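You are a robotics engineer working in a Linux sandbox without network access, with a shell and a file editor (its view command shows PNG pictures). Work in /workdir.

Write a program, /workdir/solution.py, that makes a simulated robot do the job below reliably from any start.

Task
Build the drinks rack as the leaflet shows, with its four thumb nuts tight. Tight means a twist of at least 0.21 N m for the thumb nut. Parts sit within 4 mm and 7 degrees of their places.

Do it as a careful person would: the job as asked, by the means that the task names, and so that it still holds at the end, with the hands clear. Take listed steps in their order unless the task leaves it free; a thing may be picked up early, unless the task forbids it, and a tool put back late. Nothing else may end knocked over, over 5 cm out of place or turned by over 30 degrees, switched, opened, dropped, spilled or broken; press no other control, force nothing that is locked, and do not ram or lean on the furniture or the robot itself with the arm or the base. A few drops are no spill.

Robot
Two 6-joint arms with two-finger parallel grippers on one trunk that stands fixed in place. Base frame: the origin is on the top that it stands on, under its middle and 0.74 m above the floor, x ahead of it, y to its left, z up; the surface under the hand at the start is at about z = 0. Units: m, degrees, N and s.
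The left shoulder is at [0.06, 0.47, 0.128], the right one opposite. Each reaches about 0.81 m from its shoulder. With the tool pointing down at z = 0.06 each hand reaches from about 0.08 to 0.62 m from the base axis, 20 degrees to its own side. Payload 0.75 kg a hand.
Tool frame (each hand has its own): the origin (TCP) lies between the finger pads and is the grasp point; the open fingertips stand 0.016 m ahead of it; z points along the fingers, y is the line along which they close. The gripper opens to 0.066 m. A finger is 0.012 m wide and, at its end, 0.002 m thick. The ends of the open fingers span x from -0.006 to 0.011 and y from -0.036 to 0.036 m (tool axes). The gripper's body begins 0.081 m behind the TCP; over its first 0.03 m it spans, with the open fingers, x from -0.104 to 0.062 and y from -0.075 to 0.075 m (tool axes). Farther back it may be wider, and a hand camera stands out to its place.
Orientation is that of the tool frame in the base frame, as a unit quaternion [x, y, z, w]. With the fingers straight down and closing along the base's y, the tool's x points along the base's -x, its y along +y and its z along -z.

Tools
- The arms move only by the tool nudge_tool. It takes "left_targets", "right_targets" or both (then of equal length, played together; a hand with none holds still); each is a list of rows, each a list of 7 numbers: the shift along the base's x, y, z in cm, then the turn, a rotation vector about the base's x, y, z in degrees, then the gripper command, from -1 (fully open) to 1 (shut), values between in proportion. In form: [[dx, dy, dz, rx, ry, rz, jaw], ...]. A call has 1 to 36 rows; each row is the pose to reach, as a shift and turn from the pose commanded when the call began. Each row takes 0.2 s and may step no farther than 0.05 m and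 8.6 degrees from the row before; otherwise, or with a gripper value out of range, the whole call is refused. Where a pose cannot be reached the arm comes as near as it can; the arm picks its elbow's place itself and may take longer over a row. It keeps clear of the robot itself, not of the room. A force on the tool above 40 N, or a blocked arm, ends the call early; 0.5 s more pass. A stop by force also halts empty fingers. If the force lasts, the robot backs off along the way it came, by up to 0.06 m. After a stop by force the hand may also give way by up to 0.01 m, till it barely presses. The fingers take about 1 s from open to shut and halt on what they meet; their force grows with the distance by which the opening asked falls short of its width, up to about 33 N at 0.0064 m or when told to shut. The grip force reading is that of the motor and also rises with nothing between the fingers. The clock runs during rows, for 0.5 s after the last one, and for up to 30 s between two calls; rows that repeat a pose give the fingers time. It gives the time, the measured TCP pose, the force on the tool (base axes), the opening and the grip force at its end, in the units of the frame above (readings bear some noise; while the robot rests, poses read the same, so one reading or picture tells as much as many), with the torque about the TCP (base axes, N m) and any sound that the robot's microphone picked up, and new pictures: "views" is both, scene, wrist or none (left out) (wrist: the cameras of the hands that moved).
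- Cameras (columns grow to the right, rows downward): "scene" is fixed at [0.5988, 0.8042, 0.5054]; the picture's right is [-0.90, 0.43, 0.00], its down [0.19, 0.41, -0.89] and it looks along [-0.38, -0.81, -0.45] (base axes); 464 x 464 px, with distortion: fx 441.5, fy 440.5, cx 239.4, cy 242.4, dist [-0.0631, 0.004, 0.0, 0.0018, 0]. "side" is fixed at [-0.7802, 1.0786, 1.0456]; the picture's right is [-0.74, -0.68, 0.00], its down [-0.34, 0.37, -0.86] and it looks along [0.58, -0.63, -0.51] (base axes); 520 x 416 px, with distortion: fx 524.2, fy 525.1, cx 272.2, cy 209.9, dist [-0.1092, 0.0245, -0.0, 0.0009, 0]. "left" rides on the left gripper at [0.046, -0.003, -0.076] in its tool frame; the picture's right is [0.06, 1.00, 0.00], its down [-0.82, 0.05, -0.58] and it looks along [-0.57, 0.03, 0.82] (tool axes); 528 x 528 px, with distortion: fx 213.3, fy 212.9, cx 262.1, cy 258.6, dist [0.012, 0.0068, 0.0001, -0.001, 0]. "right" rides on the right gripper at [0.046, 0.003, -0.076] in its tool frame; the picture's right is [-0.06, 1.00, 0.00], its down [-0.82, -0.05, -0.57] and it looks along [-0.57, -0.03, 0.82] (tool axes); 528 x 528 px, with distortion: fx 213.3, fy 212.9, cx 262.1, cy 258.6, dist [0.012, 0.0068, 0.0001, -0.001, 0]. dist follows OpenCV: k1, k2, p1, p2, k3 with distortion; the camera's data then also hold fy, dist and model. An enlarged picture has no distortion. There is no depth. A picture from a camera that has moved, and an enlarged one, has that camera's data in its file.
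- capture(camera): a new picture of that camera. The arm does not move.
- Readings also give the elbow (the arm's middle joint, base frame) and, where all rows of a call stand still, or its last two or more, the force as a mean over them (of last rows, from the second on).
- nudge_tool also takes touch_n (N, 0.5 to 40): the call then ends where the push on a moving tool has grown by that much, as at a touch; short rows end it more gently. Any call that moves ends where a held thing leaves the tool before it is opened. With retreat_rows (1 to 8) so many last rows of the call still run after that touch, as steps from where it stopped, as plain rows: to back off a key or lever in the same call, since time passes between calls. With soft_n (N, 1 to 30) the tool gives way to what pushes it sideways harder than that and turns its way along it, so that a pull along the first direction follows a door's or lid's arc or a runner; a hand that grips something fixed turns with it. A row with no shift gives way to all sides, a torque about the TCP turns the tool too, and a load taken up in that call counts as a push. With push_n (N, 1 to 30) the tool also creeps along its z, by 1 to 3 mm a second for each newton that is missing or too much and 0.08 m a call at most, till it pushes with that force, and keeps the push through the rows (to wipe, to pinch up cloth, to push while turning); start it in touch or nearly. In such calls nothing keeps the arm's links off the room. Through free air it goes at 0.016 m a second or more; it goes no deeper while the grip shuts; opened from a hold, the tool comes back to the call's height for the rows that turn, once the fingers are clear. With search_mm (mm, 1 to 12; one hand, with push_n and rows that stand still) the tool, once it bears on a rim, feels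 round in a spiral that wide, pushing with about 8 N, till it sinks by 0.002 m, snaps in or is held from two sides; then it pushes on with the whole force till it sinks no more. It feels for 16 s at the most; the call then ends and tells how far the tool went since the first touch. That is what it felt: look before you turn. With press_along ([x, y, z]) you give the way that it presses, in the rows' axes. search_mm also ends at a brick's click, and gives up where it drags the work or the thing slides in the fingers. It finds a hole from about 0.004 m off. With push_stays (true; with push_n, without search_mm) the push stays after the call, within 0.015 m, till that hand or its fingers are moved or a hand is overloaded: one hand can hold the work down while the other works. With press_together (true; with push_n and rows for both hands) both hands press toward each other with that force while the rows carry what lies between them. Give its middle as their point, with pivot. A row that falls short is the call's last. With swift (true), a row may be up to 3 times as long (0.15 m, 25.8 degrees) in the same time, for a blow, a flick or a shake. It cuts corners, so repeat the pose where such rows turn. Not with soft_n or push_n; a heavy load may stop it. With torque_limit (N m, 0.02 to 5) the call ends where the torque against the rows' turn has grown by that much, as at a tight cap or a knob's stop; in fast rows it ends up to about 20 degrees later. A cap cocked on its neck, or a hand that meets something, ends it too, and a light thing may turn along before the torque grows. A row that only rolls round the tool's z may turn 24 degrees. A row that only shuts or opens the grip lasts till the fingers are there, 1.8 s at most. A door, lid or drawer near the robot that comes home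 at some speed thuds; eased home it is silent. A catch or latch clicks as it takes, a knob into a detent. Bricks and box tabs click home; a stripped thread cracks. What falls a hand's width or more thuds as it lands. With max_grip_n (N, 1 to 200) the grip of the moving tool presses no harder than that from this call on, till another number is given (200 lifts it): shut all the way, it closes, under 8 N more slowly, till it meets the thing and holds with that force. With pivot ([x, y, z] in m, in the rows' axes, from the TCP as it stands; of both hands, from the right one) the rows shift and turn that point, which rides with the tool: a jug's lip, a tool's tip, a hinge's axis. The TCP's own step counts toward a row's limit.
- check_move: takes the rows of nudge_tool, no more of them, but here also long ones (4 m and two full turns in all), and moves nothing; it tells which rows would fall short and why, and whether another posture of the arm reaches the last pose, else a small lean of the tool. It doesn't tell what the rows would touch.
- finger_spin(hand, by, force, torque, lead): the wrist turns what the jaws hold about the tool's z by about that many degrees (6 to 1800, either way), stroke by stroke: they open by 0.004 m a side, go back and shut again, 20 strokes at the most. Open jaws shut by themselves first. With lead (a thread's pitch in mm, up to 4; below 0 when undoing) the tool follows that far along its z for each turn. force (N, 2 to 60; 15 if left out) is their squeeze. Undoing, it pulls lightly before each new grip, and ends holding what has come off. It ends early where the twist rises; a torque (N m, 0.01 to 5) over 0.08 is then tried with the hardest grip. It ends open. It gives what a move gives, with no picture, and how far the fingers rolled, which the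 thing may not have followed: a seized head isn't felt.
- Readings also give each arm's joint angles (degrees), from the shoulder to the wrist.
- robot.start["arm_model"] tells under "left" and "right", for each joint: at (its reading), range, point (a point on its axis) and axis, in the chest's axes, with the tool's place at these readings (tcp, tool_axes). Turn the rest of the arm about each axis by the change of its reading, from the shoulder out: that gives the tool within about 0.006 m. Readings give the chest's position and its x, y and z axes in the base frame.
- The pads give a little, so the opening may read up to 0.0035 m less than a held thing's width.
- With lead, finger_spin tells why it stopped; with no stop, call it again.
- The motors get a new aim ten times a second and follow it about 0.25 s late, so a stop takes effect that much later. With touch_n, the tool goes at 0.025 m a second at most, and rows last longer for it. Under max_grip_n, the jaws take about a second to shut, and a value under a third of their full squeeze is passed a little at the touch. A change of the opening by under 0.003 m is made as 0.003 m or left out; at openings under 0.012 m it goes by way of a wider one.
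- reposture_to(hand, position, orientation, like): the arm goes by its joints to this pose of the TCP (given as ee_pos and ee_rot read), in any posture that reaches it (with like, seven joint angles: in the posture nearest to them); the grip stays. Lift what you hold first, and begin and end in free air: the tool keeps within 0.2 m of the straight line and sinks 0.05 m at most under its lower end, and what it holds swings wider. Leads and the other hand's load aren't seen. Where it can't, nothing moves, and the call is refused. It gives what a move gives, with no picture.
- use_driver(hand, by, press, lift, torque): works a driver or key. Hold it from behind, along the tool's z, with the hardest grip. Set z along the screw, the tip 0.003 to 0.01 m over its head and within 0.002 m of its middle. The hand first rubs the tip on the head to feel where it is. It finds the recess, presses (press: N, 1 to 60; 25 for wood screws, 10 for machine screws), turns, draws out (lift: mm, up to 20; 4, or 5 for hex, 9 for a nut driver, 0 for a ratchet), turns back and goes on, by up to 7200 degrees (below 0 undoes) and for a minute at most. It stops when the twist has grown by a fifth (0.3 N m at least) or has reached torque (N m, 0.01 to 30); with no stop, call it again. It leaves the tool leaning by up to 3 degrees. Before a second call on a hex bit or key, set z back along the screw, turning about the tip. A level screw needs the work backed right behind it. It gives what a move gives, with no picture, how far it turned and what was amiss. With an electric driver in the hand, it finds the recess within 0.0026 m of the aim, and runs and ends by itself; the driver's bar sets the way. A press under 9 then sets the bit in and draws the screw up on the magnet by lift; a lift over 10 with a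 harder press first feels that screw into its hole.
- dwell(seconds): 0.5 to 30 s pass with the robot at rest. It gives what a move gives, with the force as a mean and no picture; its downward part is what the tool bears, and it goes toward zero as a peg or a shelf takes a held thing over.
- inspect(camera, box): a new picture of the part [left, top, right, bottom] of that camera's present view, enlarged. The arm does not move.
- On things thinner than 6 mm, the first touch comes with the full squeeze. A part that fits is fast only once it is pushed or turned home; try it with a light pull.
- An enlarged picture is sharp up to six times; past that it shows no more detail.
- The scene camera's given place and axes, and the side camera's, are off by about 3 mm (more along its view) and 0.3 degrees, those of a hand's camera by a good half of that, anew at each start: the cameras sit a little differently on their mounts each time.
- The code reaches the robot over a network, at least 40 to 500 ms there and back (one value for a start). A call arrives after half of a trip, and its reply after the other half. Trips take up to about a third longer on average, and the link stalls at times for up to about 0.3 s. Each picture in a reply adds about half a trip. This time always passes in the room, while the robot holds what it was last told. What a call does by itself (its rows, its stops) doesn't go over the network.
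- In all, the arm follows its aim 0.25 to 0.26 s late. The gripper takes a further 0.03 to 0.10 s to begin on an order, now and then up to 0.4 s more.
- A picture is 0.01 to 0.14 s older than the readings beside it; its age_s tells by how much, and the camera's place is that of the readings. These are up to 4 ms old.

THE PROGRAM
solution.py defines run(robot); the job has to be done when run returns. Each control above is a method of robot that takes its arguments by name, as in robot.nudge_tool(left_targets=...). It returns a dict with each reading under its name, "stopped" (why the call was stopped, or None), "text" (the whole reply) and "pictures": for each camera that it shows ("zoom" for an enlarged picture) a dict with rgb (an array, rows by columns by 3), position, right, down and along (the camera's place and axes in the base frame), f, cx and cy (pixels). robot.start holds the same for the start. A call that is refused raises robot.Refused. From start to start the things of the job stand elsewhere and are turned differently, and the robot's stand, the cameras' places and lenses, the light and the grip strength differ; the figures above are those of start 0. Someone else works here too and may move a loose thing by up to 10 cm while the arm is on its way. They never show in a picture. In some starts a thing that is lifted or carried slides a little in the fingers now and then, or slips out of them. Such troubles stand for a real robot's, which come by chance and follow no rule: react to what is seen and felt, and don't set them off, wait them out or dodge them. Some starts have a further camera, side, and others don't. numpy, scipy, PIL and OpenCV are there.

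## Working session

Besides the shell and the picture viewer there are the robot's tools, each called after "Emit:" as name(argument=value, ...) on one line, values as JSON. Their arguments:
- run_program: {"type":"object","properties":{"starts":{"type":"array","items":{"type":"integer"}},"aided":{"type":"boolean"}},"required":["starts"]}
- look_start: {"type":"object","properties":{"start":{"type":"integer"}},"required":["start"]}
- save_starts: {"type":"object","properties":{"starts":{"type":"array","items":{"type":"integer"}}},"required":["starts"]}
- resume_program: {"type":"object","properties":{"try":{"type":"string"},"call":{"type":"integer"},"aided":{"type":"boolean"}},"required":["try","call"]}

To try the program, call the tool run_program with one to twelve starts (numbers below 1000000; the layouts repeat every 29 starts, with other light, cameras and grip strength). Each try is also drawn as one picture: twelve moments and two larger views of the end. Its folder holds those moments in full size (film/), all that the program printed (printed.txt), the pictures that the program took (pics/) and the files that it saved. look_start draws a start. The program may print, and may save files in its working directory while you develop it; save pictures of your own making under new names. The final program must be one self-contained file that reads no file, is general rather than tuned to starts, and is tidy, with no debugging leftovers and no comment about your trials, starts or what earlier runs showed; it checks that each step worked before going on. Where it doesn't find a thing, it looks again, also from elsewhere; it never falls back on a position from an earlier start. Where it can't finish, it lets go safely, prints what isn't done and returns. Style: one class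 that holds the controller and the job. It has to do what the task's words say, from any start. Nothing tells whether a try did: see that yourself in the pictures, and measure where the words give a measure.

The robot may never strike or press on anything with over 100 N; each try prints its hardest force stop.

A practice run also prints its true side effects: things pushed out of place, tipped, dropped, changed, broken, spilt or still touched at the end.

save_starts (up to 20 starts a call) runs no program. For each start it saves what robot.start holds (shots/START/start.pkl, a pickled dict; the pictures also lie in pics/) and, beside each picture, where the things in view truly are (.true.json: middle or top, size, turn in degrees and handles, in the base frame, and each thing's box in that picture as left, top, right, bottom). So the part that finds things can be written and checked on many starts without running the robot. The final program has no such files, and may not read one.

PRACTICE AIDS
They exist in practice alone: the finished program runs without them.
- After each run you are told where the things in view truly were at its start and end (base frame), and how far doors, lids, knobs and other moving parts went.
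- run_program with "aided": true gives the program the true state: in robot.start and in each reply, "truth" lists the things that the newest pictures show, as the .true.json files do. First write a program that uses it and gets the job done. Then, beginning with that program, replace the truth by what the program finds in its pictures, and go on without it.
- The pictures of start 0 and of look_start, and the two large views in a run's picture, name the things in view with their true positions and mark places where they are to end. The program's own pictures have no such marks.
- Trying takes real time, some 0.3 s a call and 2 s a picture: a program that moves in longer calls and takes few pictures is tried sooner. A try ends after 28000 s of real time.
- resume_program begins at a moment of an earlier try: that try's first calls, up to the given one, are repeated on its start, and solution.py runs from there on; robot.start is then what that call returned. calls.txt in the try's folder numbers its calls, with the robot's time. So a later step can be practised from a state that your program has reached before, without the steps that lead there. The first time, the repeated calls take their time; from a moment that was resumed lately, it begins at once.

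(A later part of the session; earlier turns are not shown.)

```bash
cd /workdir/dev; cat plan.py
```

```text
from core import *

# ---------------------------------------------------------------- room taken up by an arm

def finger_points():
    """Points on one shut finger (on the side of +y), in the tool's frame."""
    points = []
    for z in np.linspace(16, -80, 13):
        low, high, inner, outer = (np.interp(-z, (-16, 40, 61, 82), row) for row in
                                   ((-2, -16, -21, -22), (10, 21, 28, 22), (0, 5, 5, 5), (2.5, 24, 28, 29)))
        points += [(x, y, z) for x in np.linspace(low, high, 2 if z > -8 else 4) for y in (inner, outer)]
    return np.array(points) * MM


FINGER_POINTS = finger_points()
# Balls (x, y, z, radius) round the gripper's body, in the tool's frame, and round the arm's links.
BODY_BALLS = np.array([(x, y, -95, 18) for x in (-12, 12) for y in range(-63, 64, 18)]
                      + [(x, y, z, 21) for x, z in ((-96, -110), (-74, -118), (-50, -122)) for y in (-10, 10)]
                      + [(48, 0, -85, 17), (32, 0, -92, 15), (0, 0, -130, 38), (0, 0, -160, 42), (0, 0, -195, 52)]) * MM
FOREARM_BALLS = np.array([(x, 0, 0, 48 if x > 170 or x < 40 else 32) for x in range(0, 300, 35)]) * MM
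UPPER_BALLS = np.array([(0, 0, z, 42) for z in range(60, 301, 40)]) * MM
# The robot keeps its hands off its own body: heights, and the radii of the barred zones there.
PEDESTAL_ZONE, MAST_ZONE = ((.09, .11, .18, .22), (.116, .06, .06, 0)), ((.045, .11), (.063, .03))
MAST_FOOT, MAST_LEAN = .08, 16 * DEG

TAG_COLOURS = ('green', 'blue', 'purple', 'red', 'orange', 'yellow')
SMALL = TAG_COLOURS + ('nut',)
PAD = np.array([3.5, 0, 8]) * MM
JOINT_REACH = np.array([.5, .5, .45, .25, .25, .18])
# Ways to grip: the part's axis along which the fingers close, its width there, the point down to
# which the fingertips go (mm), and how much less the grip is liked.
GRIPS = dict(
    divider=[(1, 5, (0, 0, 16), 0), (1, 5, (22, 0, 16), 1), (1, 5, (-22, 0, 16), 1), (1, 5, (0, 0, 26), 1)],
    post=[(axis, 20, (0, 0, z), cost) for axis in (0, 1) for z, cost in ((120, .5), (100, 0), (78, .2))],
    sign=[(0, 5, (0, 0, 18), 0), (0, 5, (0, 0, 32), 1)],
    deck=[(1, 12, (2, y, FLOOR + .8), 0) for y in (43, -43)],
    **{colour: [(0, 12, (0, 0, 11), 0), (1, 36, (0, 0, 11), 1.)] for colour in TAG_COLOURS})
NUT_WIDTH = 28.3 * MM
TURNS = dict(post=4, sign=1, deck=1, nut=6)
DEPTH = dict(divider=.012, sign=.012, post=.028, deck=.016, nut=.007, **{colour: .008 for colour in TAG_COLOURS})


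def pad_height(tilt):
    """How far the middle of the pads is over the fingertips' lowest corner, at a tilt in degrees."""
    return (8 * np.cos(tilt * DEG) + 5.5 * np.sin(abs(tilt) * DEG)) * MM


def grips_for(kind):
    """Tool poses in the part's frame."""
    if kind == 'nut':
        axes = [(pointing(yaw * DEG, tilt * DEG), tilt) for yaw in range(0, 360, 20) for tilt in (0, 20, 35)]
        return [Record(T=pose(.011 * UP - R @ PAD, R), width=NUT_WIDTH, cost=tilt / 30, tilt=tilt) for R, tilt in axes]
    grips = []
    for axis, width, point, cost in GRIPS[kind]:
        for yaw in (0, 180):
            for tilt in range(-80, 81, 10):
                axes = pointing((yaw + 90 * (1 - axis)) * DEG, tilt * DEG)
                pad = np.array(point) * MM + pad_height(tilt) * UP
                grips.append(Record(T=pose(pad - axes @ PAD, axes), width=width * MM, tilt=tilt,
                                    cost=cost + (tilt / 40) ** 2 * (1 if tilt > 0 else 1.5)))
    return grips


def loose_grips(kind, T):
    """Grips from above on a part that lies at T in any way, with the fingertips just over what it lies on."""
    low, high = SHAPES[kind].boxes[0]
    middle, floor = apply(T, (low + high) / 2), apply(T, SHAPES[kind].corners)[:, 2].min()
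    ways = [UP, -UP] + [spin(2, yaw * DEG)[0] for yaw in range(0, 360, 30 if kind == 'nut' else 90)]
    grips = []
    for way, tilt, shift in product(ways, (0, 20, -20, 35, -35), (0,) if kind == 'nut' else (0, .28, -.28)):
        width = NUT_WIDTH if kind == 'nut' and not way[2] else np.abs(way) @ (high - low)
        closing = T[:3, :3] @ way
        if width < FULL_OPEN - .004 and abs(closing[2]) < .4:
            across = unit(np.cross(closing, -UP))
            axes = np.c_[across, closing, np.cross(across, closing)] @ spin(1, tilt * DEG)
            pad = middle + shift * across * (np.abs(across @ T[:3, :3]) @ (high - low))
            pad[2] = max(pad[2], floor + pad_height(tilt) + 1.5 * MM)
            grips.append(Record(T=inverse(T) @ pose(pad - axes @ PAD, axes), width=width, tilt=tilt,
                                cost=(tilt / 30) ** 2 + abs(shift)))
    return grips


def hull_points(form):
    """Points along the edges of a shape's boxes."""
    points = []
    for low, high in form.boxes:
        ticks = [np.linspace(a, b, int((b - a) / .02) + 2) for a, b in zip(low, high)]
        grid = np.stack(np.meshgrid(*ticks), -1).reshape(-1, 3)
        points.append(grid[((grid == low) | (grid == high)).sum(1) >= 2])
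    return np.concatenate(points)


def awkwardness(q):
    _, _, elbow, forearm, pitch, roll = q / DEG
    return ((forearm / 70) ** 2 + (roll / 200) ** 2 + (max(0, 40 - pitch) / 20) ** 2
            + (max(0, -35 - elbow, elbow - 60) / 20) ** 2)


def hands_apart(first, second):
    """Whether two hands can grip one part at a time, and each of them come and go with open fingers."""
    for (a, b), back in product(((first, second), (second, first)), (0, .02, .04)):
        T = inverse(b.T) @ a.T @ pose((0, 0, -back))
        finger = np.concatenate([FINGER_POINTS + (0, a.width / 2 + spare, 0) for spare in (0, .009)])
        points = apply(T, np.r_[finger, finger * [1, -1, 1]])
        for side, form in FINGERS.items():
            outside = (points - (0, side * b.width / 2, 0)) @ form.planes[:, :3].T - form.planes[:, 3]
            if np.maximum.reduceat(outside, form.first, 1).min() < 4 * MM:
                return False
        balls = np.r_[np.c_[points, np.zeros(len(points))], np.c_[apply(T, BODY_BALLS[:, :3]), BODY_BALLS[:, 3]]]
        if (cdist(balls[:, :3], BODY_BALLS[:, :3]) - balls[:, 3:] - BODY_BALLS[:, 3]).min() < .02:
            return False
    return True


class Planner(Core):
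    def furnish(self):
        for arm in self.arms:
            self.new_thing('housing', pose(arm.shoulder * [1, 1, 0]))
        for kind, place in (('pedestal', self.left.shoulder), ('pedestal', self.right.shoulder), ('foot', UP)):
            for k in range(4):
                self.new_thing(kind, pose(place * [1, 1, 0], spin(2, k * np.pi / 4)))
        self.new_thing('mast', pose(MAST_FOOT * UP, spin(1, -MAST_LEAN)))
        self.random = np.random.default_rng(0)
        self.grips = {kind: grips_for(kind) for kind in DEPTH}

    def balls(self, arm, q, opening, load=None):
        """Balls round the hand with its load, the forearm and the upper arm."""
        frames = self.frames(arm, q)
        finger = FINGER_POINTS + (0, opening / 2, 0)
        points = np.r_[finger, finger * [1, -1, 1], np.zeros((0, 3)) if load is None else load]
        hand = np.r_[BODY_BALLS, np.c_[points, np.full(len(points), MM)]]
        return [np.c_[apply(frames[link], balls[:, :3]), balls[:, 3]]
                for link, balls in ((6, hand), (2, FOREARM_BALLS), (1, UPPER_BALLS))]

    def load(self, arm):
        thing = self.held(arm)
        return None if thing is None else apply(thing.T, hull_points(thing.shape))

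    def obstacles(self, arm, ignore=(), both=True):
        """What this arm has to keep clear of: the boxes of all things and, with both, the other arm."""
        skipped = list(ignore) + self.family(arm) + ([] if both else self.family(self.other(arm)))
        shapes = [(SHAPES[kind], np.eye(4)) for kind in ('table', 'room')]
        shapes += [(thing.shape, self.where(thing)) for thing in self.things if not any(thing is t for t in skipped)]
        if self.base.T is None or self.tray.T is None:
            shapes.append((SHAPES['clutter'], np.eye(4)))
        if self.deck.T is None and self.deck.fallen:
            shapes.append((SHAPES['heap'], self.deck.last))
        other = self.other(arm)
        return Record(centres=np.concatenate([apply(T, form.boxes.mean(1)) for form, T in shapes]),
                      axes=np.concatenate([np.tile(T[:3, :3], (len(form.boxes), 1, 1)) for form, T in shapes]),
                      halves=np.concatenate([(form.boxes[:, 1] - form.boxes[:, 0]) / 2 for form, _ in shapes]),
                      balls=np.concatenate(self.balls(other, other.q, other.width)) if both else None, guarded=True)

    @staticmethod
    def gap(balls, room):
        """The least distance from the balls to the boxes, if it is under 5 cm."""
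        middle = (balls[:, :3].min(0) + balls[:, :3].max(0)) / 2
        radius = (np.linalg.norm(balls[:, :3] - middle, axis=1) + balls[:, 3]).max()
        outside = np.abs(np.einsum('bi,bij->bj', middle - room.centres, room.axes)) - room.halves
        near = np.linalg.norm(np.maximum(outside, 0), axis=1) < radius + .05
        if not near.any():
            return .05
        outside = np.abs((balls[:, :3] - room.centres[near, None]) @ room.axes[near]) - room.halves[near, None]
        distance = np.sqrt((np.maximum(outside, 0) ** 2).sum(2).min(0))
        if not distance.all():
            distance += np.minimum(outside.max(2).min(0), 0)
        return min(.05, (distance - balls[:, 3]).min())

    def guard_gap(self, arm, hand):
        """How far a hand's balls are outside the zones round the pedestal and the mast that the robot keeps it out of."""
        x, y, z, radius = hand[:len(BODY_BALLS) + 2 * len(FINGER_POINTS)].T
        pedestal = np.hypot(x - arm.shoulder[0], y - arm.shoulder[1]) - np.interp(z, *PEDESTAL_ZONE)
        mast = np.hypot(x - np.minimum((MAST_FOOT - z) * np.tan(MAST_LEAN), 0), y) - np.interp(z, *MAST_ZONE)
        return (np.minimum(pedestal, mast) - radius).min() - self.caution

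    def clearance(self, arm, q, room, opening, load=None):
        hand, forearm, upper = self.balls(arm, q, opening, load)
        gap = min(self.gap(balls, room) for balls in (hand, forearm, upper[2:]))
        if room.guarded:
            gap = min(gap, self.guard_gap(arm, hand))
        pairs = [(hand, upper)]
        if room.balls is not None:
            pairs.append((np.r_[hand[:len(BODY_BALLS)], hand[len(BODY_BALLS)::3], forearm, upper], room.balls[::2]))
        for a, b in pairs:
            gap = min(gap, (cdist(a[:, :3], b[:, :3]) - a[:, 3:] - b[:, 3]).min() - .02)
        return gap

    # ------------------------------------------------------------ paths

    def line(self, arm, start, end, step=.01, margin=0.):
        """Postures that take the tool straight from start to end, or None."""
        motion = untwist(end @ inverse(start), start[:3, 3])
        count = int(max(np.linalg.norm(motion[:3]) / step, np.linalg.norm(motion[3:]) / (6 * DEG))) + 1
        path = [self.posture(arm, twist(motion * (k + 1) / count, start[:3, 3]) @ start, margin) for k in range(count)]
        if any(q is None for q in path) or np.abs(np.diff(path, axis=0)).max(initial=0) > 1:
            return None
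        return path

    @staticmethod
    def between(a, b, step):
        """Postures on the straight way in joint space, about step metres apart."""
        count = int(np.linalg.norm((b - a) * JOINT_REACH) / step) + 1
        return [a + (b - a) * (k + 1) / count for k in range(count)]

    def detours(self, arm, goal):
        """Postures by way of which the arm may get to goal: at first those just over the straight way."""
        start, end = (self.frames(arm, q)[6] for q in (arm.q, goal))
        poses = [raised(T, height) for height in (.03, .06, .1, .14, .18, .22) for T in (start, end)]
        for spread in np.linspace(.5, 3, 240):
            along, turned = self.random.uniform(-.1, 1.1, 2)
            place = start[:3, 3] + along * (end - start)[:3, 3] + self.random.normal(size=3) * .04 * spread
            place[2] = max(start[2, 3], end[2, 3]) + self.random.uniform(-.02, .08) * spread
            poses.append(pose(place, turn(turned * turn_of(end @ inverse(start))) @ start[:3, :3]))
        for k, T in enumerate(poses):
            T = self.eased(arm, T, 12)
            if T is not None:
                yield self.posture(arm, T)
            if k > 60:
                q = arm.q + (goal - arm.q) * self.random.uniform(-.1, 1.1, 6)
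                q += (self.random.normal(size=6) * [.15, .2, .2, .15, .15, .15] - [0, .2, .1, 0, 0, 0]) * k / 100
                yield np.clip(q, JOINT_LOW, JOINT_HIGH)

    def route(self, arm, goal):
        """Corners of a short clear way through joint space to the posture goal, or None."""
        room, load, opening = self.obstacles(arm), self.load(arm), max(arm.opening, arm.width)
        ends = [(q, self.clearance(arm, q, room, opening, load)) for q in (arm.q, goal)]
        stops = [arm.q, goal]

        def free(q):
            wanted = min([.022] + [gap - MM + .02 * np.abs(q - end).max() for end, gap in ends])
            return self.clearance(arm, q, room, opening, load) > wanted

        @cache
        def joined(a, b):
            way = self.between(stops[a], stops[b], .015)
            return all(free(way[k]) for k in np.argsort([-(k & -k) for k in range(1, len(way) + 1)]))

        detours = filter(free, self.detours(arm, goal))
        for count in (0, 35, 90):
            stops += islice(detours, count)
            spans = cdist(stops * JOINT_REACH, stops * JOINT_REACH) + .02
            queue, reached = [(0, 0, [0])], set()
            while queue:
                _, length, way = heappop(queue)
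                if way[-1] in reached or len(way) > 1 and not joined(*way[-2:]):
                    continue
                if way[-1] == 1:
                    return [stops[k] for k in way[1:]]
                reached.add(way[-1])
                for k, span in enumerate(spans[way[-1]]):
                    heappush(queue, (length + span + spans[k, 1], length + span, way + [k]))
        return None

    # ------------------------------------------------------------ choosing grips

    def eased(self, arm, T, most=25):
        """T, leaned away from the shoulder as far as it takes to reach it; None if that is more than most."""
        axis = unit(np.cross(T[:3, 3] - arm.shoulder, UP))
        for lean in range(0, most + 1):
            leaned = pose(T[:3, 3], turn(axis * lean * DEG) @ T[:3, :3])
            if self.posture(arm, leaned, 2 * DEG) is not None:
                return leaned
        return None

    def strain(self, arm, T, kind):
        """How awkward it is to set a part in, or take it out, with the tool at T; infinite if the arm can't."""
        q = self.posture(arm, T, 3 * DEG)
        if q is None:
            return np.inf
        above = self.eased(arm, raised(T, DEPTH[kind] + .004), 4) if kind == 'nut' else raised(T, DEPTH[kind] + .03)
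        higher = None if above is None else self.posture(arm, above, 2 * DEG)
        if higher is None or np.abs(q - higher).max() > 1:
            return np.inf
        return awkwardness(q)

    def fits(self, arm, T, grip, room):
        """The widest of the usual openings with which the hand is clear at T and on its way out, or None."""
        poses = [self.eased(arm, P) for P in (T, raised(T, .04), T @ pose((0, 0, -.03)))]
        if all(P is not None for P in poses):
            for spare in (.018, .010):
                opening = min(grip.width + spare, FULL_OPEN)
                if all(self.clearance(arm, self.posture(arm, P), room, opening) > 0 for P in poses):
                    return opening
        return None

    def options(self, thing, places, grips):
        """The arms and grips that reach a thing at any of the places, the easiest first."""
        found = [Record(arm=arm, grip=grip, place=T, cost=grip.cost + self.strain(arm, T @ grip.T, thing.kind))
                 for grip in grips for T in places if (T @ grip.T)[2, 2] < -.3 for arm in self.arms]
        return sorted((option for option in found if np.isfinite(option.cost)), key=lambda option: option.cost)

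    def plan(self, thing, goals):
        """How to take a thing to one of the goals or else to a halt on the way, or None.

        Gives the arm and grip that take it and those that put it; they differ if it has to be stood up."""
        rooms = {arm.name: self.obstacles(arm, [thing], both=False) for arm in self.arms}
        here, grips, checked = self.where(thing), self.grips[thing.kind], {}

        def clear(option, place):
            arm, T = option.arm, place @ option.grip.T
            key = (arm.name, T.tobytes())
            if key not in checked:
                checked[key] = self.fits(arm, T, option.grip, rooms[arm.name]) is not None
            return checked[key]

        def best_clear(options, count):
            return list(islice((option for option in options if clear(option, option.place)), count))

        if here[2, 2] < .7:
            halts = list(islice(self.halts(thing), 24))
            takes = best_clear(self.options(thing, [here], loose_grips(thing.kind, here)), 24)
            return self.handover(thing, takes, self.options(thing, halts or goals, grips), clear, bool(halts))
        takes = self.options(thing, [here], grips)
        puts = [put for put in self.options(thing, goals, grips) if thing.kind != 'nut' or put.grip.tilt == 0]
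        pairs = sorted(((take, put) for take in takes for put in puts if take.arm is put.arm and take.grip is put.grip),
                       key=lambda pair: pair[0].cost + pair[1].cost)
        best = next((Record(take=take, put=put, place=put.place, cost=take.cost + put.cost, halt=False)
                     for take, put in pairs if clear(take, here) and clear(put, put.place)), None)
        if best is not None and best.cost < 9:
            return best
        takes, puts = best_clear(takes, 12), best_clear(puts, 12)
        for halt in islice(self.halts(thing), 150 if takes and puts else 0):
            legs = []
            for choices in (takes, puts):
                ranked = sorted(((option.cost + self.strain(option.arm, halt @ option.grip.T, thing.kind), option)
                                 for option in choices), key=lambda entry: entry[0])
                legs.append([entry for entry in ranked if np.isfinite(entry[0])])
            if all(legs) and (best is None or 6 + legs[0][0][0] + legs[1][0][0] < best.cost - .2):
                legs = [next((entry for entry in leg if clear(entry[1], halt)), None) for leg in legs]
                if all(legs) and (best is None or 6 + legs[0][0] + legs[1][0] < best.cost):
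                    take = legs[0][1]
                    best = Record(take=take, put=take, place=halt, cost=6 + legs[0][0] + legs[1][0], halt=True)
        return best

    def handover(self, thing, takes, puts, clear, halt):
        """A plan in which one hand takes a lying thing and holds it out for the other, or None."""
        pairs = sorted(((take, put) for take in takes for put in puts if take.arm is not put.arm),
                       key=lambda pair: pair[0].cost + pair[1].cost)
        apart, plans = {}, []
        for take, put in pairs:
            key = (take.arm.name, id(take.grip), id(put.grip))
            if key not in apart:
                apart[key] = hands_apart(take.grip, put.grip)
            if apart[key] and clear(put, put.place):
                apart[key] = False
                cost, meeting = self.meeting(thing, take, put)
                plans.append(Record(take=take, put=put, meeting=meeting, place=put.place, halt=halt,
                                    cost=12 + take.cost + put.cost + cost))
            if len(plans) > 5 and any(np.isfinite(plan.cost) for plan in plans) or len(plans) > 40:
                break
        return min((plan for plan in plans if np.isfinite(plan.cost)), key=lambda plan: plan.cost, default=None)

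    def meeting(self, thing, *hands):
        """The cost and the pose of the easiest place in the air where both hands can hold a thing."""
        best, points = (np.inf, None), hull_points(thing.shape)
        stations = [(hand.arm, hand.grip.T @ pose((0, 0, -back)), self.obstacles(hand.arm, [thing], both=False))
                    for hand in hands for back in (0, .08)]
        for axes in Rotation.random(700, self.random).as_matrix():
            T = pose(self.random.uniform((.12, -.12, .14), (.32, .12, .4)), axes)
            postures = [self.posture(arm, T @ tool, 6 * DEG) for arm, tool, _ in stations]
            if all(q is not None for q in postures):
                cost = sum(map(awkwardness, postures)) / 2 + 10 * T[2, 3]
                if cost < best[0] and all(self.clearance(arm, q, room, FULL_OPEN, apply(inverse(tool), points)) > .035
                                          for q, (arm, tool, room) in zip(postures, stations)):
                    best = cost, T
        return best

    def pinch(self, thing):
        """A leaning pinch, however it is turned, with which to drag a part away from the robot's body, or None."""
        pad = apply(self.where(thing), middle_of(thing))
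        outward = min(((pad - body)[:2] for body in (self.left.shoulder, self.right.shoulder, UP)), key=np.linalg.norm)
        choices = []
        for arm, skew, tilt in product(self.arms, (0, 20, -20, 40, -40), (-38, 38, -25, 25)):
            bearing = np.arctan2(outward[1], outward[0]) + skew * DEG
            axes, way = pointing(bearing + np.pi * (tilt > 0), tilt * DEG), .055 * spin(2, bearing)[:, 0]
            T = pose((*pad[:2], max(pad[2], pad_height(tilt) + 3 * MM)) - axes @ PAD, axes)
            postures = [self.posture(arm, P, 2 * DEG) for P in (T, pose(way) @ T, pose(way) @ T @ pose((0, 0, -.06)))]
            room = self.obstacles(arm, [thing], both=False)
            room.guarded = False
            if all(q is not None and self.clearance(arm, q, room, FULL_OPEN - .01) > 0 for q in postures):
                choices.append(Record(arm=arm, way=way, grip=Record(T=inverse(self.where(thing)) @ T),
                                      gap=self.guard_gap(arm, self.balls(arm, postures[0], 0)[0]) - abs(skew) * 1e-4))
        return max(choices, key=lambda choice: choice.gap, default=None) if np.linalg.norm(outward) < .18 else None

    def halts(self, thing):
        """Free poses on the table where a thing can be stood up, those between the arms first."""
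        if thing.kind in ('divider', 'sign'):
            return
        room, points = self.obstacles(self.left, [thing], both=False), hull_points(thing.shape)
        for field in ('centres', 'axes', 'halves'):
            setattr(room, field, getattr(room, field)[1:])
        spots = [(x, y, 0) for x in np.arange(.08, .5, .03) for y in np.arange(-.42, .43, .03)]
        for spot in sorted(spots, key=lambda spot: np.hypot(spot[0] - .17, 2 * spot[1])):
            for yaw in range(0, 360, 90 if thing.kind == 'nut' else 30):
                T = pose(spot, spin(2, yaw * DEG))
                if self.gap(np.c_[apply(T, points), np.zeros(len(points))], room) > .025:
                    yield T
```

```bash
cd /workdir/dev; cat search.py
```

```text
from plan import *

# ---------------------------------------------------------------- finding things

# Quarter turns about x and y that take an upright part to the ways in which it can rest.
RESTS = dict(nut=((0, 0), (2, 0), (1, 0), (3, 0)), divider=((1, 0),), sign=((0, 1),), post=((0, 0), (1, 0), (3, 0)),
             **{colour: ((0, 0), (1, 0), (0, 1)) for colour in TAG_COLOURS})
CELL = .004
WALL_POINTS = ([(x, y + side) for _, y in DIVIDER_SLOTS for x in range(-38, 43, 16) for side in (-3, 3)]
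               + [(SIGN_SLOT[0], y) for y in range(-72, 73, 12)]
               + [(x + a, y + b) for x, y in TAG_SLOTS for a in (-8, 8) for b in (-16, 0, 16)])
FIELD = np.array([(-.07, -.58), (.68, .58)])
TINTED = list(COLOURS)[:12]


def tint(colours):
    return np.log(np.asarray(colours, np.float32) + 8) @ CONTRAST


def nearest_colour(tints):
    return np.argmin([(((tints - tint(COLOURS[name])) * np.float32([.2, 1, 1])) ** 2).sum(-1) for name in TINTED], 0)


def resting_poses(thing):
    """The ways in which a part can rest on a level surface, with its middle over the origin."""
    turns = [spin(0, x * np.pi / 2) @ spin(1, y * np.pi / 2) for x, y in RESTS[thing.kind]]
    size = thing.shape.high - thing.shape.low
    return [pose(np.abs(R[2]) @ size / 2 * UP, R) @ pose(-middle_of(thing))
            for R in (turns[:1] if thing.kind == 'nut' and not thing.fallen else turns)]


class Search(Planner):
    def sort_colours(self, view):
        """Names the colour of each pixel (an index into TINTED), with the light judged by the table."""
        tints = np.log(cv2.GaussianBlur(view.image, (0, 0), .7)) @ CONTRAST
        green = (tints[..., 1] < -.15) & (tints[..., 1] > -.6) & (tints[..., 2] > -.1)
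        if view.f < 1.1 * view.arm.lens.f and green.sum() > 5000:
            view.arm.light = tint(COLOURS['table']) - np.median(tints[green], axis=0)
        return nearest_colour(tints + view.arm.light)

    def plate_guesses(self, view, colours, kind):
        """Poses at which the outline of a large flat thing fits the colours, seen from above."""
        low, high = SHAPES[kind].boxes[0]
        x, y = np.meshgrid(*[np.arange(a - .1, b + .1, CELL) for a, b in FIELD.T])
        points = apply(inverse(self.camera(view.arm)), np.dstack([x, y, 0 * x + high[2]]))
        pixels = np.where(points[..., 2:] > .02, project(view, points), -9).astype(np.float32)
        body = TINTED.index('wood' if kind == 'tray' else 'plate')
        likeness = np.float32(colours == body) - np.float32(colours == TINTED.index('table'))
        above = cv2.remap(likeness, pixels[..., 0], pixels[..., 1], cv2.INTER_LINEAR)
        above[(x < FIELD[0, 0]) | (x > FIELD[1, 0]) | (y < FIELD[0, 1]) | (y > FIELD[1, 1])] = 0
        grid = np.dstack(np.meshgrid(*[np.arange(-55, 56) * CELL] * 2))
        yaws, scores = np.arange(0, 180, 4) * DEG, []
        for yaw in yaws:
            outside = (np.abs(grid @ spin(2, yaw)[:2, :2]) - (high - low)[:2] / 2).max(2)
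            template = np.select([outside < -.03, outside < 0, outside < .02], [.4, 1, -1]).astype(np.float32)
            scores.append(cv2.filter2D(above, -1, template, borderType=cv2.BORDER_CONSTANT) / np.abs(template).sum())
        turned, scores = np.argmax(scores, axis=0), np.max(scores, axis=0)
        for _ in range(2):
            best = np.unravel_index(scores.argmax(), scores.shape)
            if scores[best] < .4:
                return
            self.log('  peak', kind, scores[best], x[best], y[best], yaws[turned[best]] / DEG)
            scores[np.hypot(x - x[best], y - y[best]) < .15] = 0
            yield [pose((x[best], y[best], 0), spin(2, yaws[turned[best]] + half)) @ pose(-(low + high) * [.5, .5, 0])
                   for half in (0, np.pi)]

    def tumbled_guesses(self, view, colours):
        """Poses near where the deck fell, at any height and lean, at which it accounts best for the picture."""
        plate, high, last = TINTED.index('plate'), self.deck.shape.boxes[0, 1], self.deck.last
        expected = cv2.resize(self.expected(view)[0], tuple(view.size.tolist()), interpolation=cv2.INTER_NEAREST)
        cover = np.select([(expected < 0) | (colours == TINTED.index('nut')), colours != plate, expected == plate],
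                          [0, -1, .2], 1)
        light = np.log(view.image.mean(2))
        dark = np.clip(cv2.morphologyEx(light, cv2.MORPH_BLACKHAT, np.ones((17, 17))) - .2, 0, .6) * (expected >= 0)
        face = np.array(list(product(np.linspace(-.9, .9, 8), np.linspace(-.95, .95, 16), (1,)))) * high
        walls = np.array([(x, y, FLOOR + 5) for x, y in WALL_POINTS]) * MM
        points, to_camera = np.r_[face, walls] - high[2] * UP, inverse(self.camera(view.arm))
        heading = spin(2, np.arctan2(last[1, 0], last[0, 0]))
        for width in (1, 1, 2, 4):
            prior = np.array([.02 * width, .08, .06, .4, .1 * width, .12 * width])
            samples = self.random.normal(size=(6000, 6)) * prior + (0, 0, .05, 0, 0, 0)
            for spread in .5 * .8 ** np.arange(14):
                axes = heading @ Rotation.from_euler('yxz', samples[:, [4, 3, 5]]).as_matrix()
                places = last[:3, 3] * [1, 1, 0] + samples[:, :3] @ heading.T
                places[:, 2] = np.abs(places[:, 2]) + high[2] + np.abs(axes[:, 2, :2]) @ high[:2]
                seen = apply(to_camera, points @ axes.transpose(0, 2, 1) + places[:, None])
                columns, rows = np.clip(project(view, seen) + 1.5, 0, view.size + 1).astype(int).transpose(2, 0, 1)
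                size = -(seen @ (to_camera[:3, :3] @ axes[:, :, 2:]))[..., 0] / np.linalg.norm(seen, axis=2) ** 3
                lines = np.pad(cv2.GaussianBlur(dark, (0, 0), 1 + 12 * spread), 1)
                scores = ((np.pad(cover, 1)[rows, columns] * np.clip(size, 0, 40))[:, :len(face)].mean(1) / 12
                          + lines[rows, columns][:, len(face):].mean(1) * 3 - lines[rows, columns][:, :len(face)].mean(1) * 3
                          - .01 * ((samples / prior) ** 2).sum(1) - (size.min(1) < 1))
                best = np.argsort(-scores)[:80]
                samples = np.repeat(samples[best], 25, 0)
                samples += self.random.normal(size=samples.shape) * spread * (.04, .06, .05, .3, .2, .2)
            self.log('  tumbled', scores[best[0]], places[best[0]] * 1000, axes[best[0], :, 2])
            if scores[best[0]] > .1:
                yield [pose(places[best[0]], axes[best[0]] @ spin(2, half)) @ pose(-high[2] * UP) for half in (0, np.pi)]

    def suppose(self, thing, view, T, deviations):
        """Sets a thing at T, where this view seems to show it, so that its error follows the camera's."""
        self.believe(thing, T, deviations)
        ray, J = T[:3, 3] - self.camera(view.arm)[:3, 3], self.sensitivity(view.arm, T[:3, 3])
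        J[:2] -= np.outer(ray[:2] / ray[2], J[2])
        J[2:5] = 0
        follows = np.eye(len(self.doubt))
        follows[thing.states] += carry_over(pose(axes=T[:3, :3].T), np.zeros(3)) @ J
        self.doubt = follows @ self.doubt @ follows.T

    def find_plates(self, view, colours):
        """Finds those of the base, the deck and the tray that are still unknown."""
        for alike in ((self.base, self.deck), (self.tray,)):
            if all(thing.T is not None for thing in alike):
                continue
            deviations, finds = doubts(6, .1, .03, 2.5), self.plate_guesses(view, colours, alike[0].kind)
            if alike[-1].fallen:
                deviations, finds = doubts(6, 8, 4, 2.5), self.tumbled_guesses(view, colours)
            for guesses in finds:
                if any(t.T is not None and np.linalg.norm((self.where(t) - guesses[0])[:3, 3]) < .07 for t in alike):
                    continue
                fits = []
                for thing, T in product([thing for thing in alike if thing.T is None], guesses):
                    self.suppose(thing, view, T, deviations)
                    fits.append((self.compare(view, thing), thing))
                    fits[-1][0].good = True
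                    self.log('measure', view, thing, fits[-1][0])
                    thing.T = None
                fits.sort(key=lambda entry: -entry[0].score)
                if fits and fits[0][0].count > 200 and fits[0][0].score > max(.62, fits[1][0].score + .08):
                    fit, thing = fits[0]
                    self.suppose(thing, view, fit.T, deviations)
                    self.measure(view, thing)
                    if all(t.T is not None for t in alike):
                        break

    def expected(self, view):
        """For every third pixel, the colour (-1 if unsure) and the index of the thing that should show there."""
        grid = np.dstack(np.meshgrid(*[np.arange(1, n, 3) for n in view.size]))
        _, colour, who = cast(self.scene(view.arm), rays(view, grid.reshape(-1, 2)), view.up)
        names = np.where(np.isnan(colour[:, 0]), -1, nearest_colour(tint(colour)))
        return names.reshape(grid.shape[:2]), who.reshape(grid.shape[:2])

    def level(self, eye, ray):
        """The height of the plate, or of the table, on which a ray from eye comes down."""
        for plate in (self.deck, self.base, self.tray):
            if plate.T is not None:
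                T, (low, high) = self.where(plate), plate.shape.boxes[0]
                spot = apply(inverse(T), eye + ray * (T[2, 3] + high[2] + .008 - eye[2]) / ray[2])
                if (low < spot)[:2].all() and (spot < high)[:2].all():
                    return T[2, 3] + high[2]
        return 0

    def part_guesses(self, view, colours, thing):
        """For each patch of a part's colour that nothing accounts for: the resting poses that cover it best."""
        kind, form, camera, expected = thing.kind, thing.shape, self.camera(view.arm), self.expected(view)[0]
        name = TINTED.index(dict(post='plate', sign='card').get(kind, kind))
        blind = cv2.resize(np.uint8((expected == name) | (expected < 0)), tuple(view.size.tolist()),
                           interpolation=cv2.INTER_NEAREST) > 0
        likeness = np.where(blind, 0, np.where(colours == name, 1, -1)).astype(np.float32)
        mask = cv2.morphologyEx(np.uint8(likeness > 0), cv2.MORPH_OPEN, np.ones((3, 3)))
        _, _, stats, centres = cv2.connectedComponentsWithStats(mask)
        eye, cell, found = camera[:3, 3], np.linalg.norm(form.high - form.low) / 40, []
        for ray, area in zip(rays(view, centres[1:]) @ camera[:3, :3].T, stats[1:, cv2.CC_STAT_AREA]):
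            if unit(ray)[2] > -.55:
                continue
            level = self.level(eye, ray) if thing.fallen else 0
            spot = eye + ray * (level + .01 - eye[2]) / ray[2]
            if ((spot[:2] < FIELD[0]).any() or (spot[:2] > FIELD[1]).any()
                    or area * ((eye[2] - level) / ray[2] / view.f) ** 2 < 1.5e-4):
                continue
            guesses = []
            for rest in resting_poses(thing):
                height = level + apply(rest, middle_of(thing))[2]
                spot = eye + ray * (height - eye[2]) / ray[2]
                x, y = np.meshgrid(*[at + np.arange(-60, 61) * cell for at in spot[:2]])
                pixels = project(view, apply(inverse(camera), np.dstack([x, y, 0 * x + height]))).astype(np.float32)
                above = cv2.remap(likeness, pixels[..., 0], pixels[..., 1], cv2.INTER_LINEAR)
                turned = []
                for yaw in np.arange(0, 1 if kind == 'nut' and abs(rest[2, 2]) > .5 else 180, 10) * DEG:
                    T = pose((*spot[:2], level), spin(2, yaw)) @ rest
                    corners = apply(T, form.corners) - eye
                    corners = (eye + corners * (height - eye[2]) / corners[:, 2:] - spot)[:, :2] / cell + 45
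                    inside = cv2.fillConvexPoly(np.zeros((91, 91), np.float32),
                                                cv2.convexHull(np.int32(corners * 16)), 1, cv2.LINE_8, 4)
                    rim = cv2.dilate(inside, np.ones((7, 7))) - inside
                    score = cv2.matchTemplate(above, inside / inside.sum() - rim / (rim.sum() + 1), cv2.TM_CCORR) / 2
                    row, column = np.unravel_index(score.argmax(), score.shape)
                    turned.append((score.max(), pose(((column - 15) * cell, (row - 15) * cell, 0)) @ T))
                guesses += sorted(turned, key=lambda guess: -guess[0])[:2]
            guesses.sort(key=lambda guess: -guess[0])
            if guesses[0][0] > .35:
                found.append([guess for guess in guesses if guess[0] > guesses[0][0] - .15])
        return sorted(found, key=lambda guesses: -guesses[0][0])

    def in_the_open(self, thing):
        """Whether the middle of a thing's upper part lies outside all other things."""
        corners, room = self.corners(thing), self.obstacles(self.left, [thing], both=False)
        point = corners.mean(0) * [1, 1, 0] + (corners[:, 2].max() - .002) * UP
        return self.gap(np.r_[point, 0][None], room) > 0

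    def corners(self, thing):
        return apply(self.where(thing), thing.shape.corners)

    def find_part(self, arm, thing, T):
        """Takes an enlarged look at what may be the thing at T, and keeps the resting pose that matches best."""
        self.believe(thing, T, doubts(3, .3, .5, 5))
        shown = self.in_the_open(thing) and self.seen(arm, self.where(arm), thing) > .3
        corners, thing.T = self.corners(thing), None
        if not shown:
            return
        view = self.photograph(arm, corners, .025)
        fits, flat, askew = [], doubts(2, .3, .5, 6), doubts(2.5, 3, 13, 6)
        for guesses in self.part_guesses(view, self.sort_colours(view), thing)[:1]:
            for (cover, T), deviations in product(guesses, (flat, askew)[:1 + thing.fallen]):
                T = raised(T, .004 * (deviations is askew))
                self.suppose(thing, view, T, deviations)
                fit = self.compare(view, thing)
                fit.good = fit.score > .62 and fit.count > 25 and cover > .45 and self.in_the_open(thing)
                self.log('measure', view, thing, fit)
                self.log('    cover', round(float(cover), 2), T[2, 2].round(), T[:3, 3] * 1000, deviations is askew)
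                merit = fit.score + cover + .08 * max(T[2, 2], 0) - .15 * (deviations is askew)
                fits += [(merit, T, deviations)] * int(fit.good)
        thing.T = None
        if fits:
            self.suppose(thing, view, *max(fits, key=lambda entry: entry[0])[1:])
            self.measure(view, thing)
            thing.fallen |= bool(thing.T[2, 2] < .7)
            self.log('FOUND', thing.kind, thing.T[:3, 3] * 1000, thing.T[2, 2].round(2))
            self.log('check', thing)

    def seen(self, arm, tool, target):
        """The share of a thing, or of some points, that the hand's camera has in sight with the tool at this pose."""
        points = target if isinstance(target, np.ndarray) else apply(self.where(target), hull_points(target.shape))
        points = apply(inverse(self.camera(arm, tool)), points)
        pixels = project(arm.lens, points) / arm.lens.size
        shapes = [entry for entry, thing in zip_longest(self.scene(arm, tool), self.things) if thing is not target]
        depth = cast(shapes, points / points[:, 2:], UP)[0]
        framed = ((pixels > .02) & (pixels < (.98, .85))).all(1) & (points[:, 2] > .02)
        return np.mean(framed & (depth > points[:, 2] - .015))

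    def track(self, view, plate):
        """Measures a plate; where the picture shows plainly that it has been pushed, looks for it nearby."""
        whole = plate.parent or plate
        if whole is not plate:
            self.measure(view, whole, least=.5, count=60)
        if self.measure(view, plate, count=60) or not plate.astray:
            return
        self.loosen(whole, doubts(7, 0, 0, 2.5))
        guesses = [whole.T @ pose((x, y, 0), spin(2, yaw * DEG))
                   for x, y, yaw in product((0, -.022, .022), (0, -.022, .022), (0, -7, 7))]
        self.log('ASTRAY', plate.kind)
        if not self.measure(self.photograph(view.arm), whole, guesses[1:], least=.5, count=100, enough=.65):
            raise RuntimeError(f'the {plate.kind} is not where it was')
        self.measure(view, plate, count=60)

    def look_round(self, arm):
        """Takes a wide picture, drops what has gone from its place and looks for all that is missing."""
        if not arm.fingers_seen:
            arm.fingers_seen = self.measure(self.photograph(arm, self.corners(arm)), arm, least=.75)
        view = self.photograph(arm)
        plates = (self.base, self.deck, self.tray)
        for thing in plates:
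            if thing.T is not None and thing.parent is None:
                self.measure(view, thing, count=100)
        colours = self.sort_colours(view)
        if all(thing.T is not None for thing in (self.base, self.tray)):
            who, bare = self.expected(view)[1], colours[1::3, 1::3] == TINTED.index('table')
            for k, thing in list(enumerate(self.things)):
                loose = thing.kind in DEPTH and thing.parent is None
                if loose and (who == k).sum() > 25 and bare[who == k].mean() > (.2 if thing is self.deck else .7):
                    self.loosen(thing, doubts(2, .2, .3, 3))
                    if not self.measure(self.photograph(arm, self.corners(thing), .03), thing, least=.55):
                        self.log('GONE', thing.kind, bare[who == k].mean())
                        self.lose(thing)
        self.find_plates(view, colours)
        if any(thing.T is None for thing in plates):
            return
        if self.leaflet.T is None:
            self.find_leaflet(view)
        for kind in {thing.kind: 0 for thing in self.everything if thing.T is None and thing.kind in DEPTH}:
            missing = [thing for thing in self.everything if thing.T is None and thing.kind == kind]
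            for guesses in self.part_guesses(view, colours, missing[-1])[:5]:
                if missing:
                    self.find_part(arm, missing[-1], guesses[0][1])
                    missing = [thing for thing in missing if thing.T is None]

    def find_leaflet(self, view):
        """The leaflet leans somewhere behind the base."""
        guesses = [self.base.T @ pose((x, 0, 0), spin(1, 30 * DEG)) for x in np.arange(.125, .3, .03)]
        self.suppose(self.leaflet, view, guesses[2], doubts(8, .5, .5, 2))
        if not self.measure(view, self.leaflet, guesses[:2] + guesses[3:], least=.65, count=50):
            self.leaflet.T = None
```

```bash
cd /workdir/dev; sed -n 1,260p skills.py
```

```text
from search import *
U = np.array([1000] * 3 + [1 / DEG] * 3)

# Doubt on a part's pose between the pads, and what is added to it because the part may slide there.
GRIPPED = np.array([1 * MM, .35 * MM, 1.3 * MM, .6 * DEG, 1.7 * DEG, .9 * DEG])
SLIDING = np.array([3 * MM, .1 * MM, 4 * MM, .15 * DEG, 5 * DEG, .15 * DEG])
SEATED = doubts(1, 1, 1.5, 1.5)
# Tool poses from which the left hand (and, mirrored, the right) looks over the table: place, yaw and tilt.
LOOKOUTS = (((.34, .38, .32), 0, 0), ((.29, .14, .30), -30, 5), ((.36, .12, .26), -90, 10), ((.20, .10, .30), -70, 0),
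            ((.24, .24, .30), -160, -5), ((.22, .28, .32), 0, -10), ((.44, .30, .27), -10, 5), ((.34, .44, .30), 70, 0))
# Where (mm, in its own axes) the tool may stand before a grip, in the order of liking.
STAND_OFFS = ((-15, 0, -70), (0, 0, -70), (15, 0, -60), (0, 0, -45), (0, 0, -30), (0, 25, -70), (0, -25, -70),
              (-35, 0, -70), (35, 0, -70), (0, 0, -110))
SIGHT = spin(1, -12 * DEG)[:, 2]
# Flat parts show badly to the hand that holds them, so the other hand looks at their face: its axis.
FACES = dict(divider=1, sign=0, deck=2, **{colour: 0 for colour in TAG_COLOURS})
LETTERS = dict(red='A', orange='B', yellow='C', green='D', blue='E', purple='F')
# Thumb nuts: the height of one that bears on the deck, its thread's pitch, the wrist's sweep in a stroke,
# the twist (N m) that is asked for, and the rise in the wrist's torque that is aimed at.
NUT_SPAN, OFF_AXIS, NUT_OVER = NUT_WIDTH + .02, 2.5 * MM, pose(.02 * UP, spin(0, np.pi))
NUT_SEAT, PITCH, SWEEP, ASKED, TIGHT = (FLOOR - 1.2) * MM, 1 * MM, 290 * DEG, .21, .31


class Skills(Search):
    def travel(self, arm, q, corners=None):
        """Takes the arm to the posture q through free air, by the given corners or by a way that it finds."""
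        if arm.lost or arm.aim is None:
            with suppress(self.robot.Refused):
                self.reposture(arm, arm.q)
        if corners is None and q is not None:
            corners = self.route(arm, q)
        if corners is None:
            raise RuntimeError('there is no clear way')
        path, step = [arm.q], .04 if self.held(arm) is None else .028
        for corner in corners:
            path += self.between(path[-1], corner, step)
        if (not self.follow(arm, path[1:-1] + [q + share * (path[-2] - q) for share in (.4, .12, 0)])
                and np.linalg.norm((q - arm.q) * JOINT_REACH) > .025):
            raise RuntimeError('the arm was stopped on its way')

    def park(self, arm):
        q = self.posture(arm, pose(arm.shoulder + (.24, -.03 * np.sign(arm.shoulder[1]), .19), pointing(0, 0)))
        if np.abs(q - arm.q).max() > .1:
            self.travel(arm, q)

    def glide(self, arm, T, step=.008, push=None, free=True):
        """Takes the tool straight to T, or leaned as little as it takes to get there."""
        T = self.eased(arm, T)
        path = None if T is None else self.line(arm, self.where(arm), T, step)
        if path is None:
            raise RuntimeError('a place is out of reach')
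        if not self.follow(arm, path, push, free) and free and push is None:
            raise RuntimeError('the hand was stopped on its way')

    def miss(self, arm, T, point):
        """How far a point (in the tool's frame) and the tool's axes are from where they are with the tool at T."""
        now = self.where(arm)
        return np.r_[apply(now, point) - apply(T, point), turn_of(now @ inverse(T))]

    def line_up(self, arm, T, back, point, within=.7 * MM, turned=.8 * DEG, short=np.inf):
        """Nears T from the side of back in short steps, so that no joint turns round, until it ends in line."""
        for attempt in range(3):
            for distance in (.015, .010, .005, 0)[attempt == 0:]:
                self.glide(arm, pose(distance * back) @ T)
            miss = self.miss(arm, self.eased(arm, T), point)
            self.log('  lined up', miss * U)
            if (np.linalg.norm(np.cross(miss[:3], back)) < within and np.linalg.norm(miss[3:]) < turned
                    and abs(miss[:3] @ back) < short):
                return

    def set_fingers(self, arm, opening):
        arm.opening = float(np.clip(opening, 0, FULL_OPEN))
        self.play(arm, [self.resting_aim(arm) if arm.rest is None else arm.rest] * 6)

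    # ------------------------------------------------------------ looking

    def go_and_see(self, arm, targets, distance, tilts=(0, 20, 40), face=np.zeros(3)):
        """Takes a free hand to where its camera has the best sight of some things or points, and of a face."""
        centre = np.mean([(t if isinstance(t, np.ndarray) else self.corners(t)).mean(0) for t in targets], 0)
        room, choices = self.obstacles(arm), []
        for yaw, tilt, away in product(range(0, 360, 20), tilts, distance * np.array([1, 1.3, 1.65])):
            axes = pointing(yaw * DEG, tilt * DEG)
            T = pose(centre - axes @ (away * SIGHT + arm.mount[:3, 3]), axes)
            q = self.posture(arm, T, 3 * DEG)
            if q is not None and self.clearance(arm, q, room, FULL_OPEN) > .03:
                sight = np.mean([self.seen(arm, T, target) for target in targets]) + .8 * abs(axes @ SIGHT @ face)
                choices.append((1.3 * sight - away - .02 * np.abs(q - arm.q).sum(), q))
        for _, q in sorted(choices, key=lambda choice: -choice[0])[:3]:
            if self.route(arm, q) is not None:
                arm.opening = FULL_OPEN
                self.travel(arm, q)
                return True
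        return False

    def watch(self, arm, thing, *more):
        """Takes a free hand to where it sees a thing from the side; a flat one, from before its face."""
        face = self.where(thing)[:3, FACES[thing.kind]] if thing.kind in FACES else np.zeros(3)
        distance = .12 + .45 * np.ptp(self.corners(thing), axis=0).max()
        return self.go_and_see(arm, [thing, *more], distance, (12, 25, 38, 50), face)

    def nearest_arm(self, point):
        return self.left if point[1] > 0 else self.right

    def seek(self, thing):
        """Looks for a lost thing in or on the place that it was bound for, and round where it came down."""
        errand, last = thing.errand, thing.last[:3, 3]
        arm = self.nearest_arm(last)
        if (thing.fallen and errand is not None and errand.parent is not None
                and np.hypot(*((self.where(errand.parent) @ errand.slot)[:3, 3] - last)[:2]) < .05):
            axis, angle = (0, 13) if thing.kind in TAG_COLOURS else (0, 4) if thing.kind == 'sign' else (1, 8)
            more = [(-1, 0)] if thing.kind == 'nut' else [(1, 2), (1, -2)] * (thing.kind in TAG_COLOURS)
            guesses = [raised(errand.slot, share * DEPTH[thing.kind]) @ pose(axes=spin(axis, tilt * angle * DEG))
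                       for share, tilt in [(1, 0), (0, 0), (.5, 1), (.5, -1), *more]]
            for eye in (arm, self.other(arm)):
                self.believe(thing, guesses[0], doubts(4, 2.5, 3, 3), errand.parent)
                self.park(self.other(eye))
                if self.watch(eye, thing):
                    if self.measure(self.photograph(eye, self.corners(thing), .04), thing, guesses[1:], least=.65):
                        self.log('check', thing)
                        return
            thing.T = thing.parent = None
        radius, views = .07, ((arm, self.level(last, -UP), .22), (arm, 0, .34))
        if thing is self.deck:
            radius, views = .17, ((arm, 0, .4), (self.other(arm), 0, .4))
        for eye, level, distance in views:
            ring = np.array([(*last[:2], level) + spin(2, a) @ (radius, 0, .01) for a in np.arange(8) * np.pi / 4])
            self.park(self.other(eye))
            if thing.T is None and self.go_and_see(eye, [ring], distance, face=UP * (thing is self.deck)):
                self.look_round(eye)

    def survey(self, wanted, thorough=False):
        """Looks from one place after another, until the wanted things are known."""
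        def found():
            return all(self.known(thing) for thing in wanted)

        for thing in wanted:
            if thing.T is None and thing.last is not None:
                self.seek(thing)
        for jitter, arm in product((0, 1), self.arms):
            side = np.sign(arm.shoulder[1])
            for k, (place, yaw, tilt) in enumerate(LOOKOUTS):
                if found() and not (thorough and not jitter and k < 5):
                    break
                x, y, z, turned = jitter * self.random.uniform((-.07, -.07, 0, -50), (.07, .07, .05, 50))
                T = pose(np.multiply(place, (1, side, 1)) + (x, y, z), pointing((side * yaw + turned) * DEG, tilt * DEG))
                q = self.posture(arm, T)
                self.park(self.other(arm))
                if q is not None and self.clearance(arm, q, self.obstacles(arm), FULL_OPEN) > .015:
                    arm.opening = FULL_OPEN
                    self.travel(arm, q)
                    self.look_round(arm)
        if not found():
            raise RuntimeError('not found: ' + ', '.join(thing.kind for thing in wanted if not self.known(thing)))

    def letter_is_upright(self, view, tag):
        T = inverse(self.camera(view.arm)) @ self.where(tag)
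        side = -np.sign(T[:3, 3] @ T[:3, 0])
        y, z = np.meshgrid(side * np.arange(-14, 14, .25), np.arange(27, 3, -.25))
        pixels = project(view, apply(T, np.dstack([0 * y + 5.8 * side, y, z]) * MM)).astype(np.float32)
        face = cv2.remap(view.image.min(2), pixels[..., 0], pixels[..., 1], cv2.INTER_LINEAR)
        print_ = cv2.putText(np.zeros((60, 60), np.float32), LETTERS[tag.kind], (8, 50), cv2.FONT_HERSHEY_SIMPLEX, 2, 1, 6)
        inks = [np.uint8(image > (np.median(image) + image.max()) / 2) for image in (face, print_)]
        seen, wanted = (cv2.resize(np.float32(ink[y:y + h, x:x + w]), (12, 12), interpolation=cv2.INTER_AREA)
                        for ink, (x, y, w, h) in zip(inks, map(cv2.boundingRect, inks)))
        self.log('  letter', (seen * (wanted - wanted[::-1, ::-1])).sum())
        return (seen * (wanted - wanted[::-1, ::-1])).sum() > 0

    def collar_is_down(self, view, nut):
        """Whether the picture bears out the nut's collar at the believed end better than at the other."""
        believed, merits = nut.T, []
        for nut.T in (believed @ NUT_OVER, believed):
            fit = self.compare(view, nut)
            merits.append(fit.count * (fit.score - .3))
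        self.log('  collar', merits)
        return merits[1] > merits[0]

    def examine(self, thing):
        """Tells which way up a fallen nut or tag lies, from its collar or its letter."""
        eye, is_nut = self.nearest_arm(self.where(thing)[:3, 3]), thing.kind == 'nut'
        if thing.parent is None and thing.kind in SMALL:
            self.park(self.other(eye))
            self.watch(eye, thing)
            self.loosen(thing, doubts(1, 2 if is_nut else .5, 1, 2))
            view = self.photograph(eye, self.corners(thing))
            over = NUT_OVER if is_nut else twist(np.r_[0, 0, 0, np.pi, 0, 0], middle_of(thing))
            if not self.measure(view, thing, least=.45):
                self.lose(thing)
                raise RuntimeError(f'the {thing.kind} is not where it seemed to be')
            if not (self.collar_is_down if is_nut else self.letter_is_upright)(view, thing):
                self.believe(thing, thing.T @ over, doubts(2, 1, 2, 3))
            self.log('EXAMINED', thing.kind, thing.T[:3, 3] * 1000, thing.T[:3, 2])
        thing.fallen = False

    def gauge(self, arm, thing, view=None):
        """Measures how a thing sits in the fingers, where it may have slid down."""
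        if view is None:
            view = self.photograph(arm, self.corners(thing), .02)
        self.loosen(thing, SLIDING, pose(PAD))
        down = -self.where(arm)[2, :3] * [1, 0, 1]
        lengths = dict(nut=(.006,), deck=(.007,)).get(thing.kind, (.007, .014, .021, .028))
        if thing is self.deck:
            self.loosen(thing, doubts(0, 0, .5, .5), pose(PAD))
        self.measure(view, thing, [pose(down * length) @ thing.T for length in lengths], enough=.8)
        self.log('check', thing)
        self.log('  in hand', untwist(thing.T @ arm.grip.T, PAD) * U)

    def surroundings(self, parent, slot):
        """Points round a place on the rack."""
        if np.abs(slot[:2, 3]).max() < MM:
            return apply(self.where(parent), np.array([(*at, z) for at in CORNERS for z in (46, 90, 130)]) * MM)
        ticks = (-.05, 0, .05)
        return apply(self.where(parent), np.clip(slot[:3, 3] + list(product(ticks, ticks, (.008,))),
                                                 parent.shape.low, parent.shape.high))

    def take_aim(self, eye, arm, thing, parent, near):
        """Measures a held thing and the part of the rack that it goes into."""
        if parent is not None and thing is not self.deck:
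            self.track(self.photograph(arm, near, .03), parent)
        if eye is arm:
            self.gauge(arm, thing)
            return
        view = self.photograph(eye, np.r_[near, self.corners(thing)], .02)
        self.track(view, parent)
        for post in self.things:
            if thing is self.deck and post.kind == 'post':
                self.measure(view, post)
        self.gauge(arm, thing, view)
        self.measure(self.photograph(arm, self.corners(thing), .02), thing)
        self.log('  in hand 2', untwist(thing.T @ arm.grip.T, PAD) * U)

    # ------------------------------------------------------------ handling

    def locate(self, arm, thing):
        """Measures a thing that is about to be taken; drops it from what is known if it isn't there."""
        self.loosen(thing, doubts(2.5, .2, .3, 4) if thing.parent is None else doubts(.4, .1, .3, .3))
        view = self.photograph(arm, self.corners(thing), .03)
        if thing.parent is not None:
            self.track(view, thing.parent)
        if not self.measure(view, thing, least=.5):
            self.lose(thing)
            raise RuntimeError(f'the {thing.kind} is not where it was')
        self.log('check', thing)

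    def approach(self, arm, thing, grip):
        """A clear posture short of a grip, from which the thing is looked at."""
        T, room, best = self.where(thing) @ grip.T, self.obstacles(arm, both=False), (-np.inf, None)
        for back in STAND_OFFS:
            above = self.eased(arm, T @ pose(np.array(back) * MM))
            if above is not None and best[0] < 4 * MM:
                q = self.posture(arm, above)
                best = max(best, (self.clearance(arm, q, room, FULL_OPEN), q), key=lambda entry: entry[0])
        return best[1]

    def draw_out(self, thing):
        """Drags a small part from beside the robot's body to where it can be gripped."""
        pinch = self.pinch(thing) if thing.kind in SMALL else None
        if pinch is None:
            raise RuntimeError(f'the {thing.kind} is out of reach')
        arm = pinch.arm
        self.log('PINCH', thing.kind, arm.name, pinch.way, pinch.gap)
```

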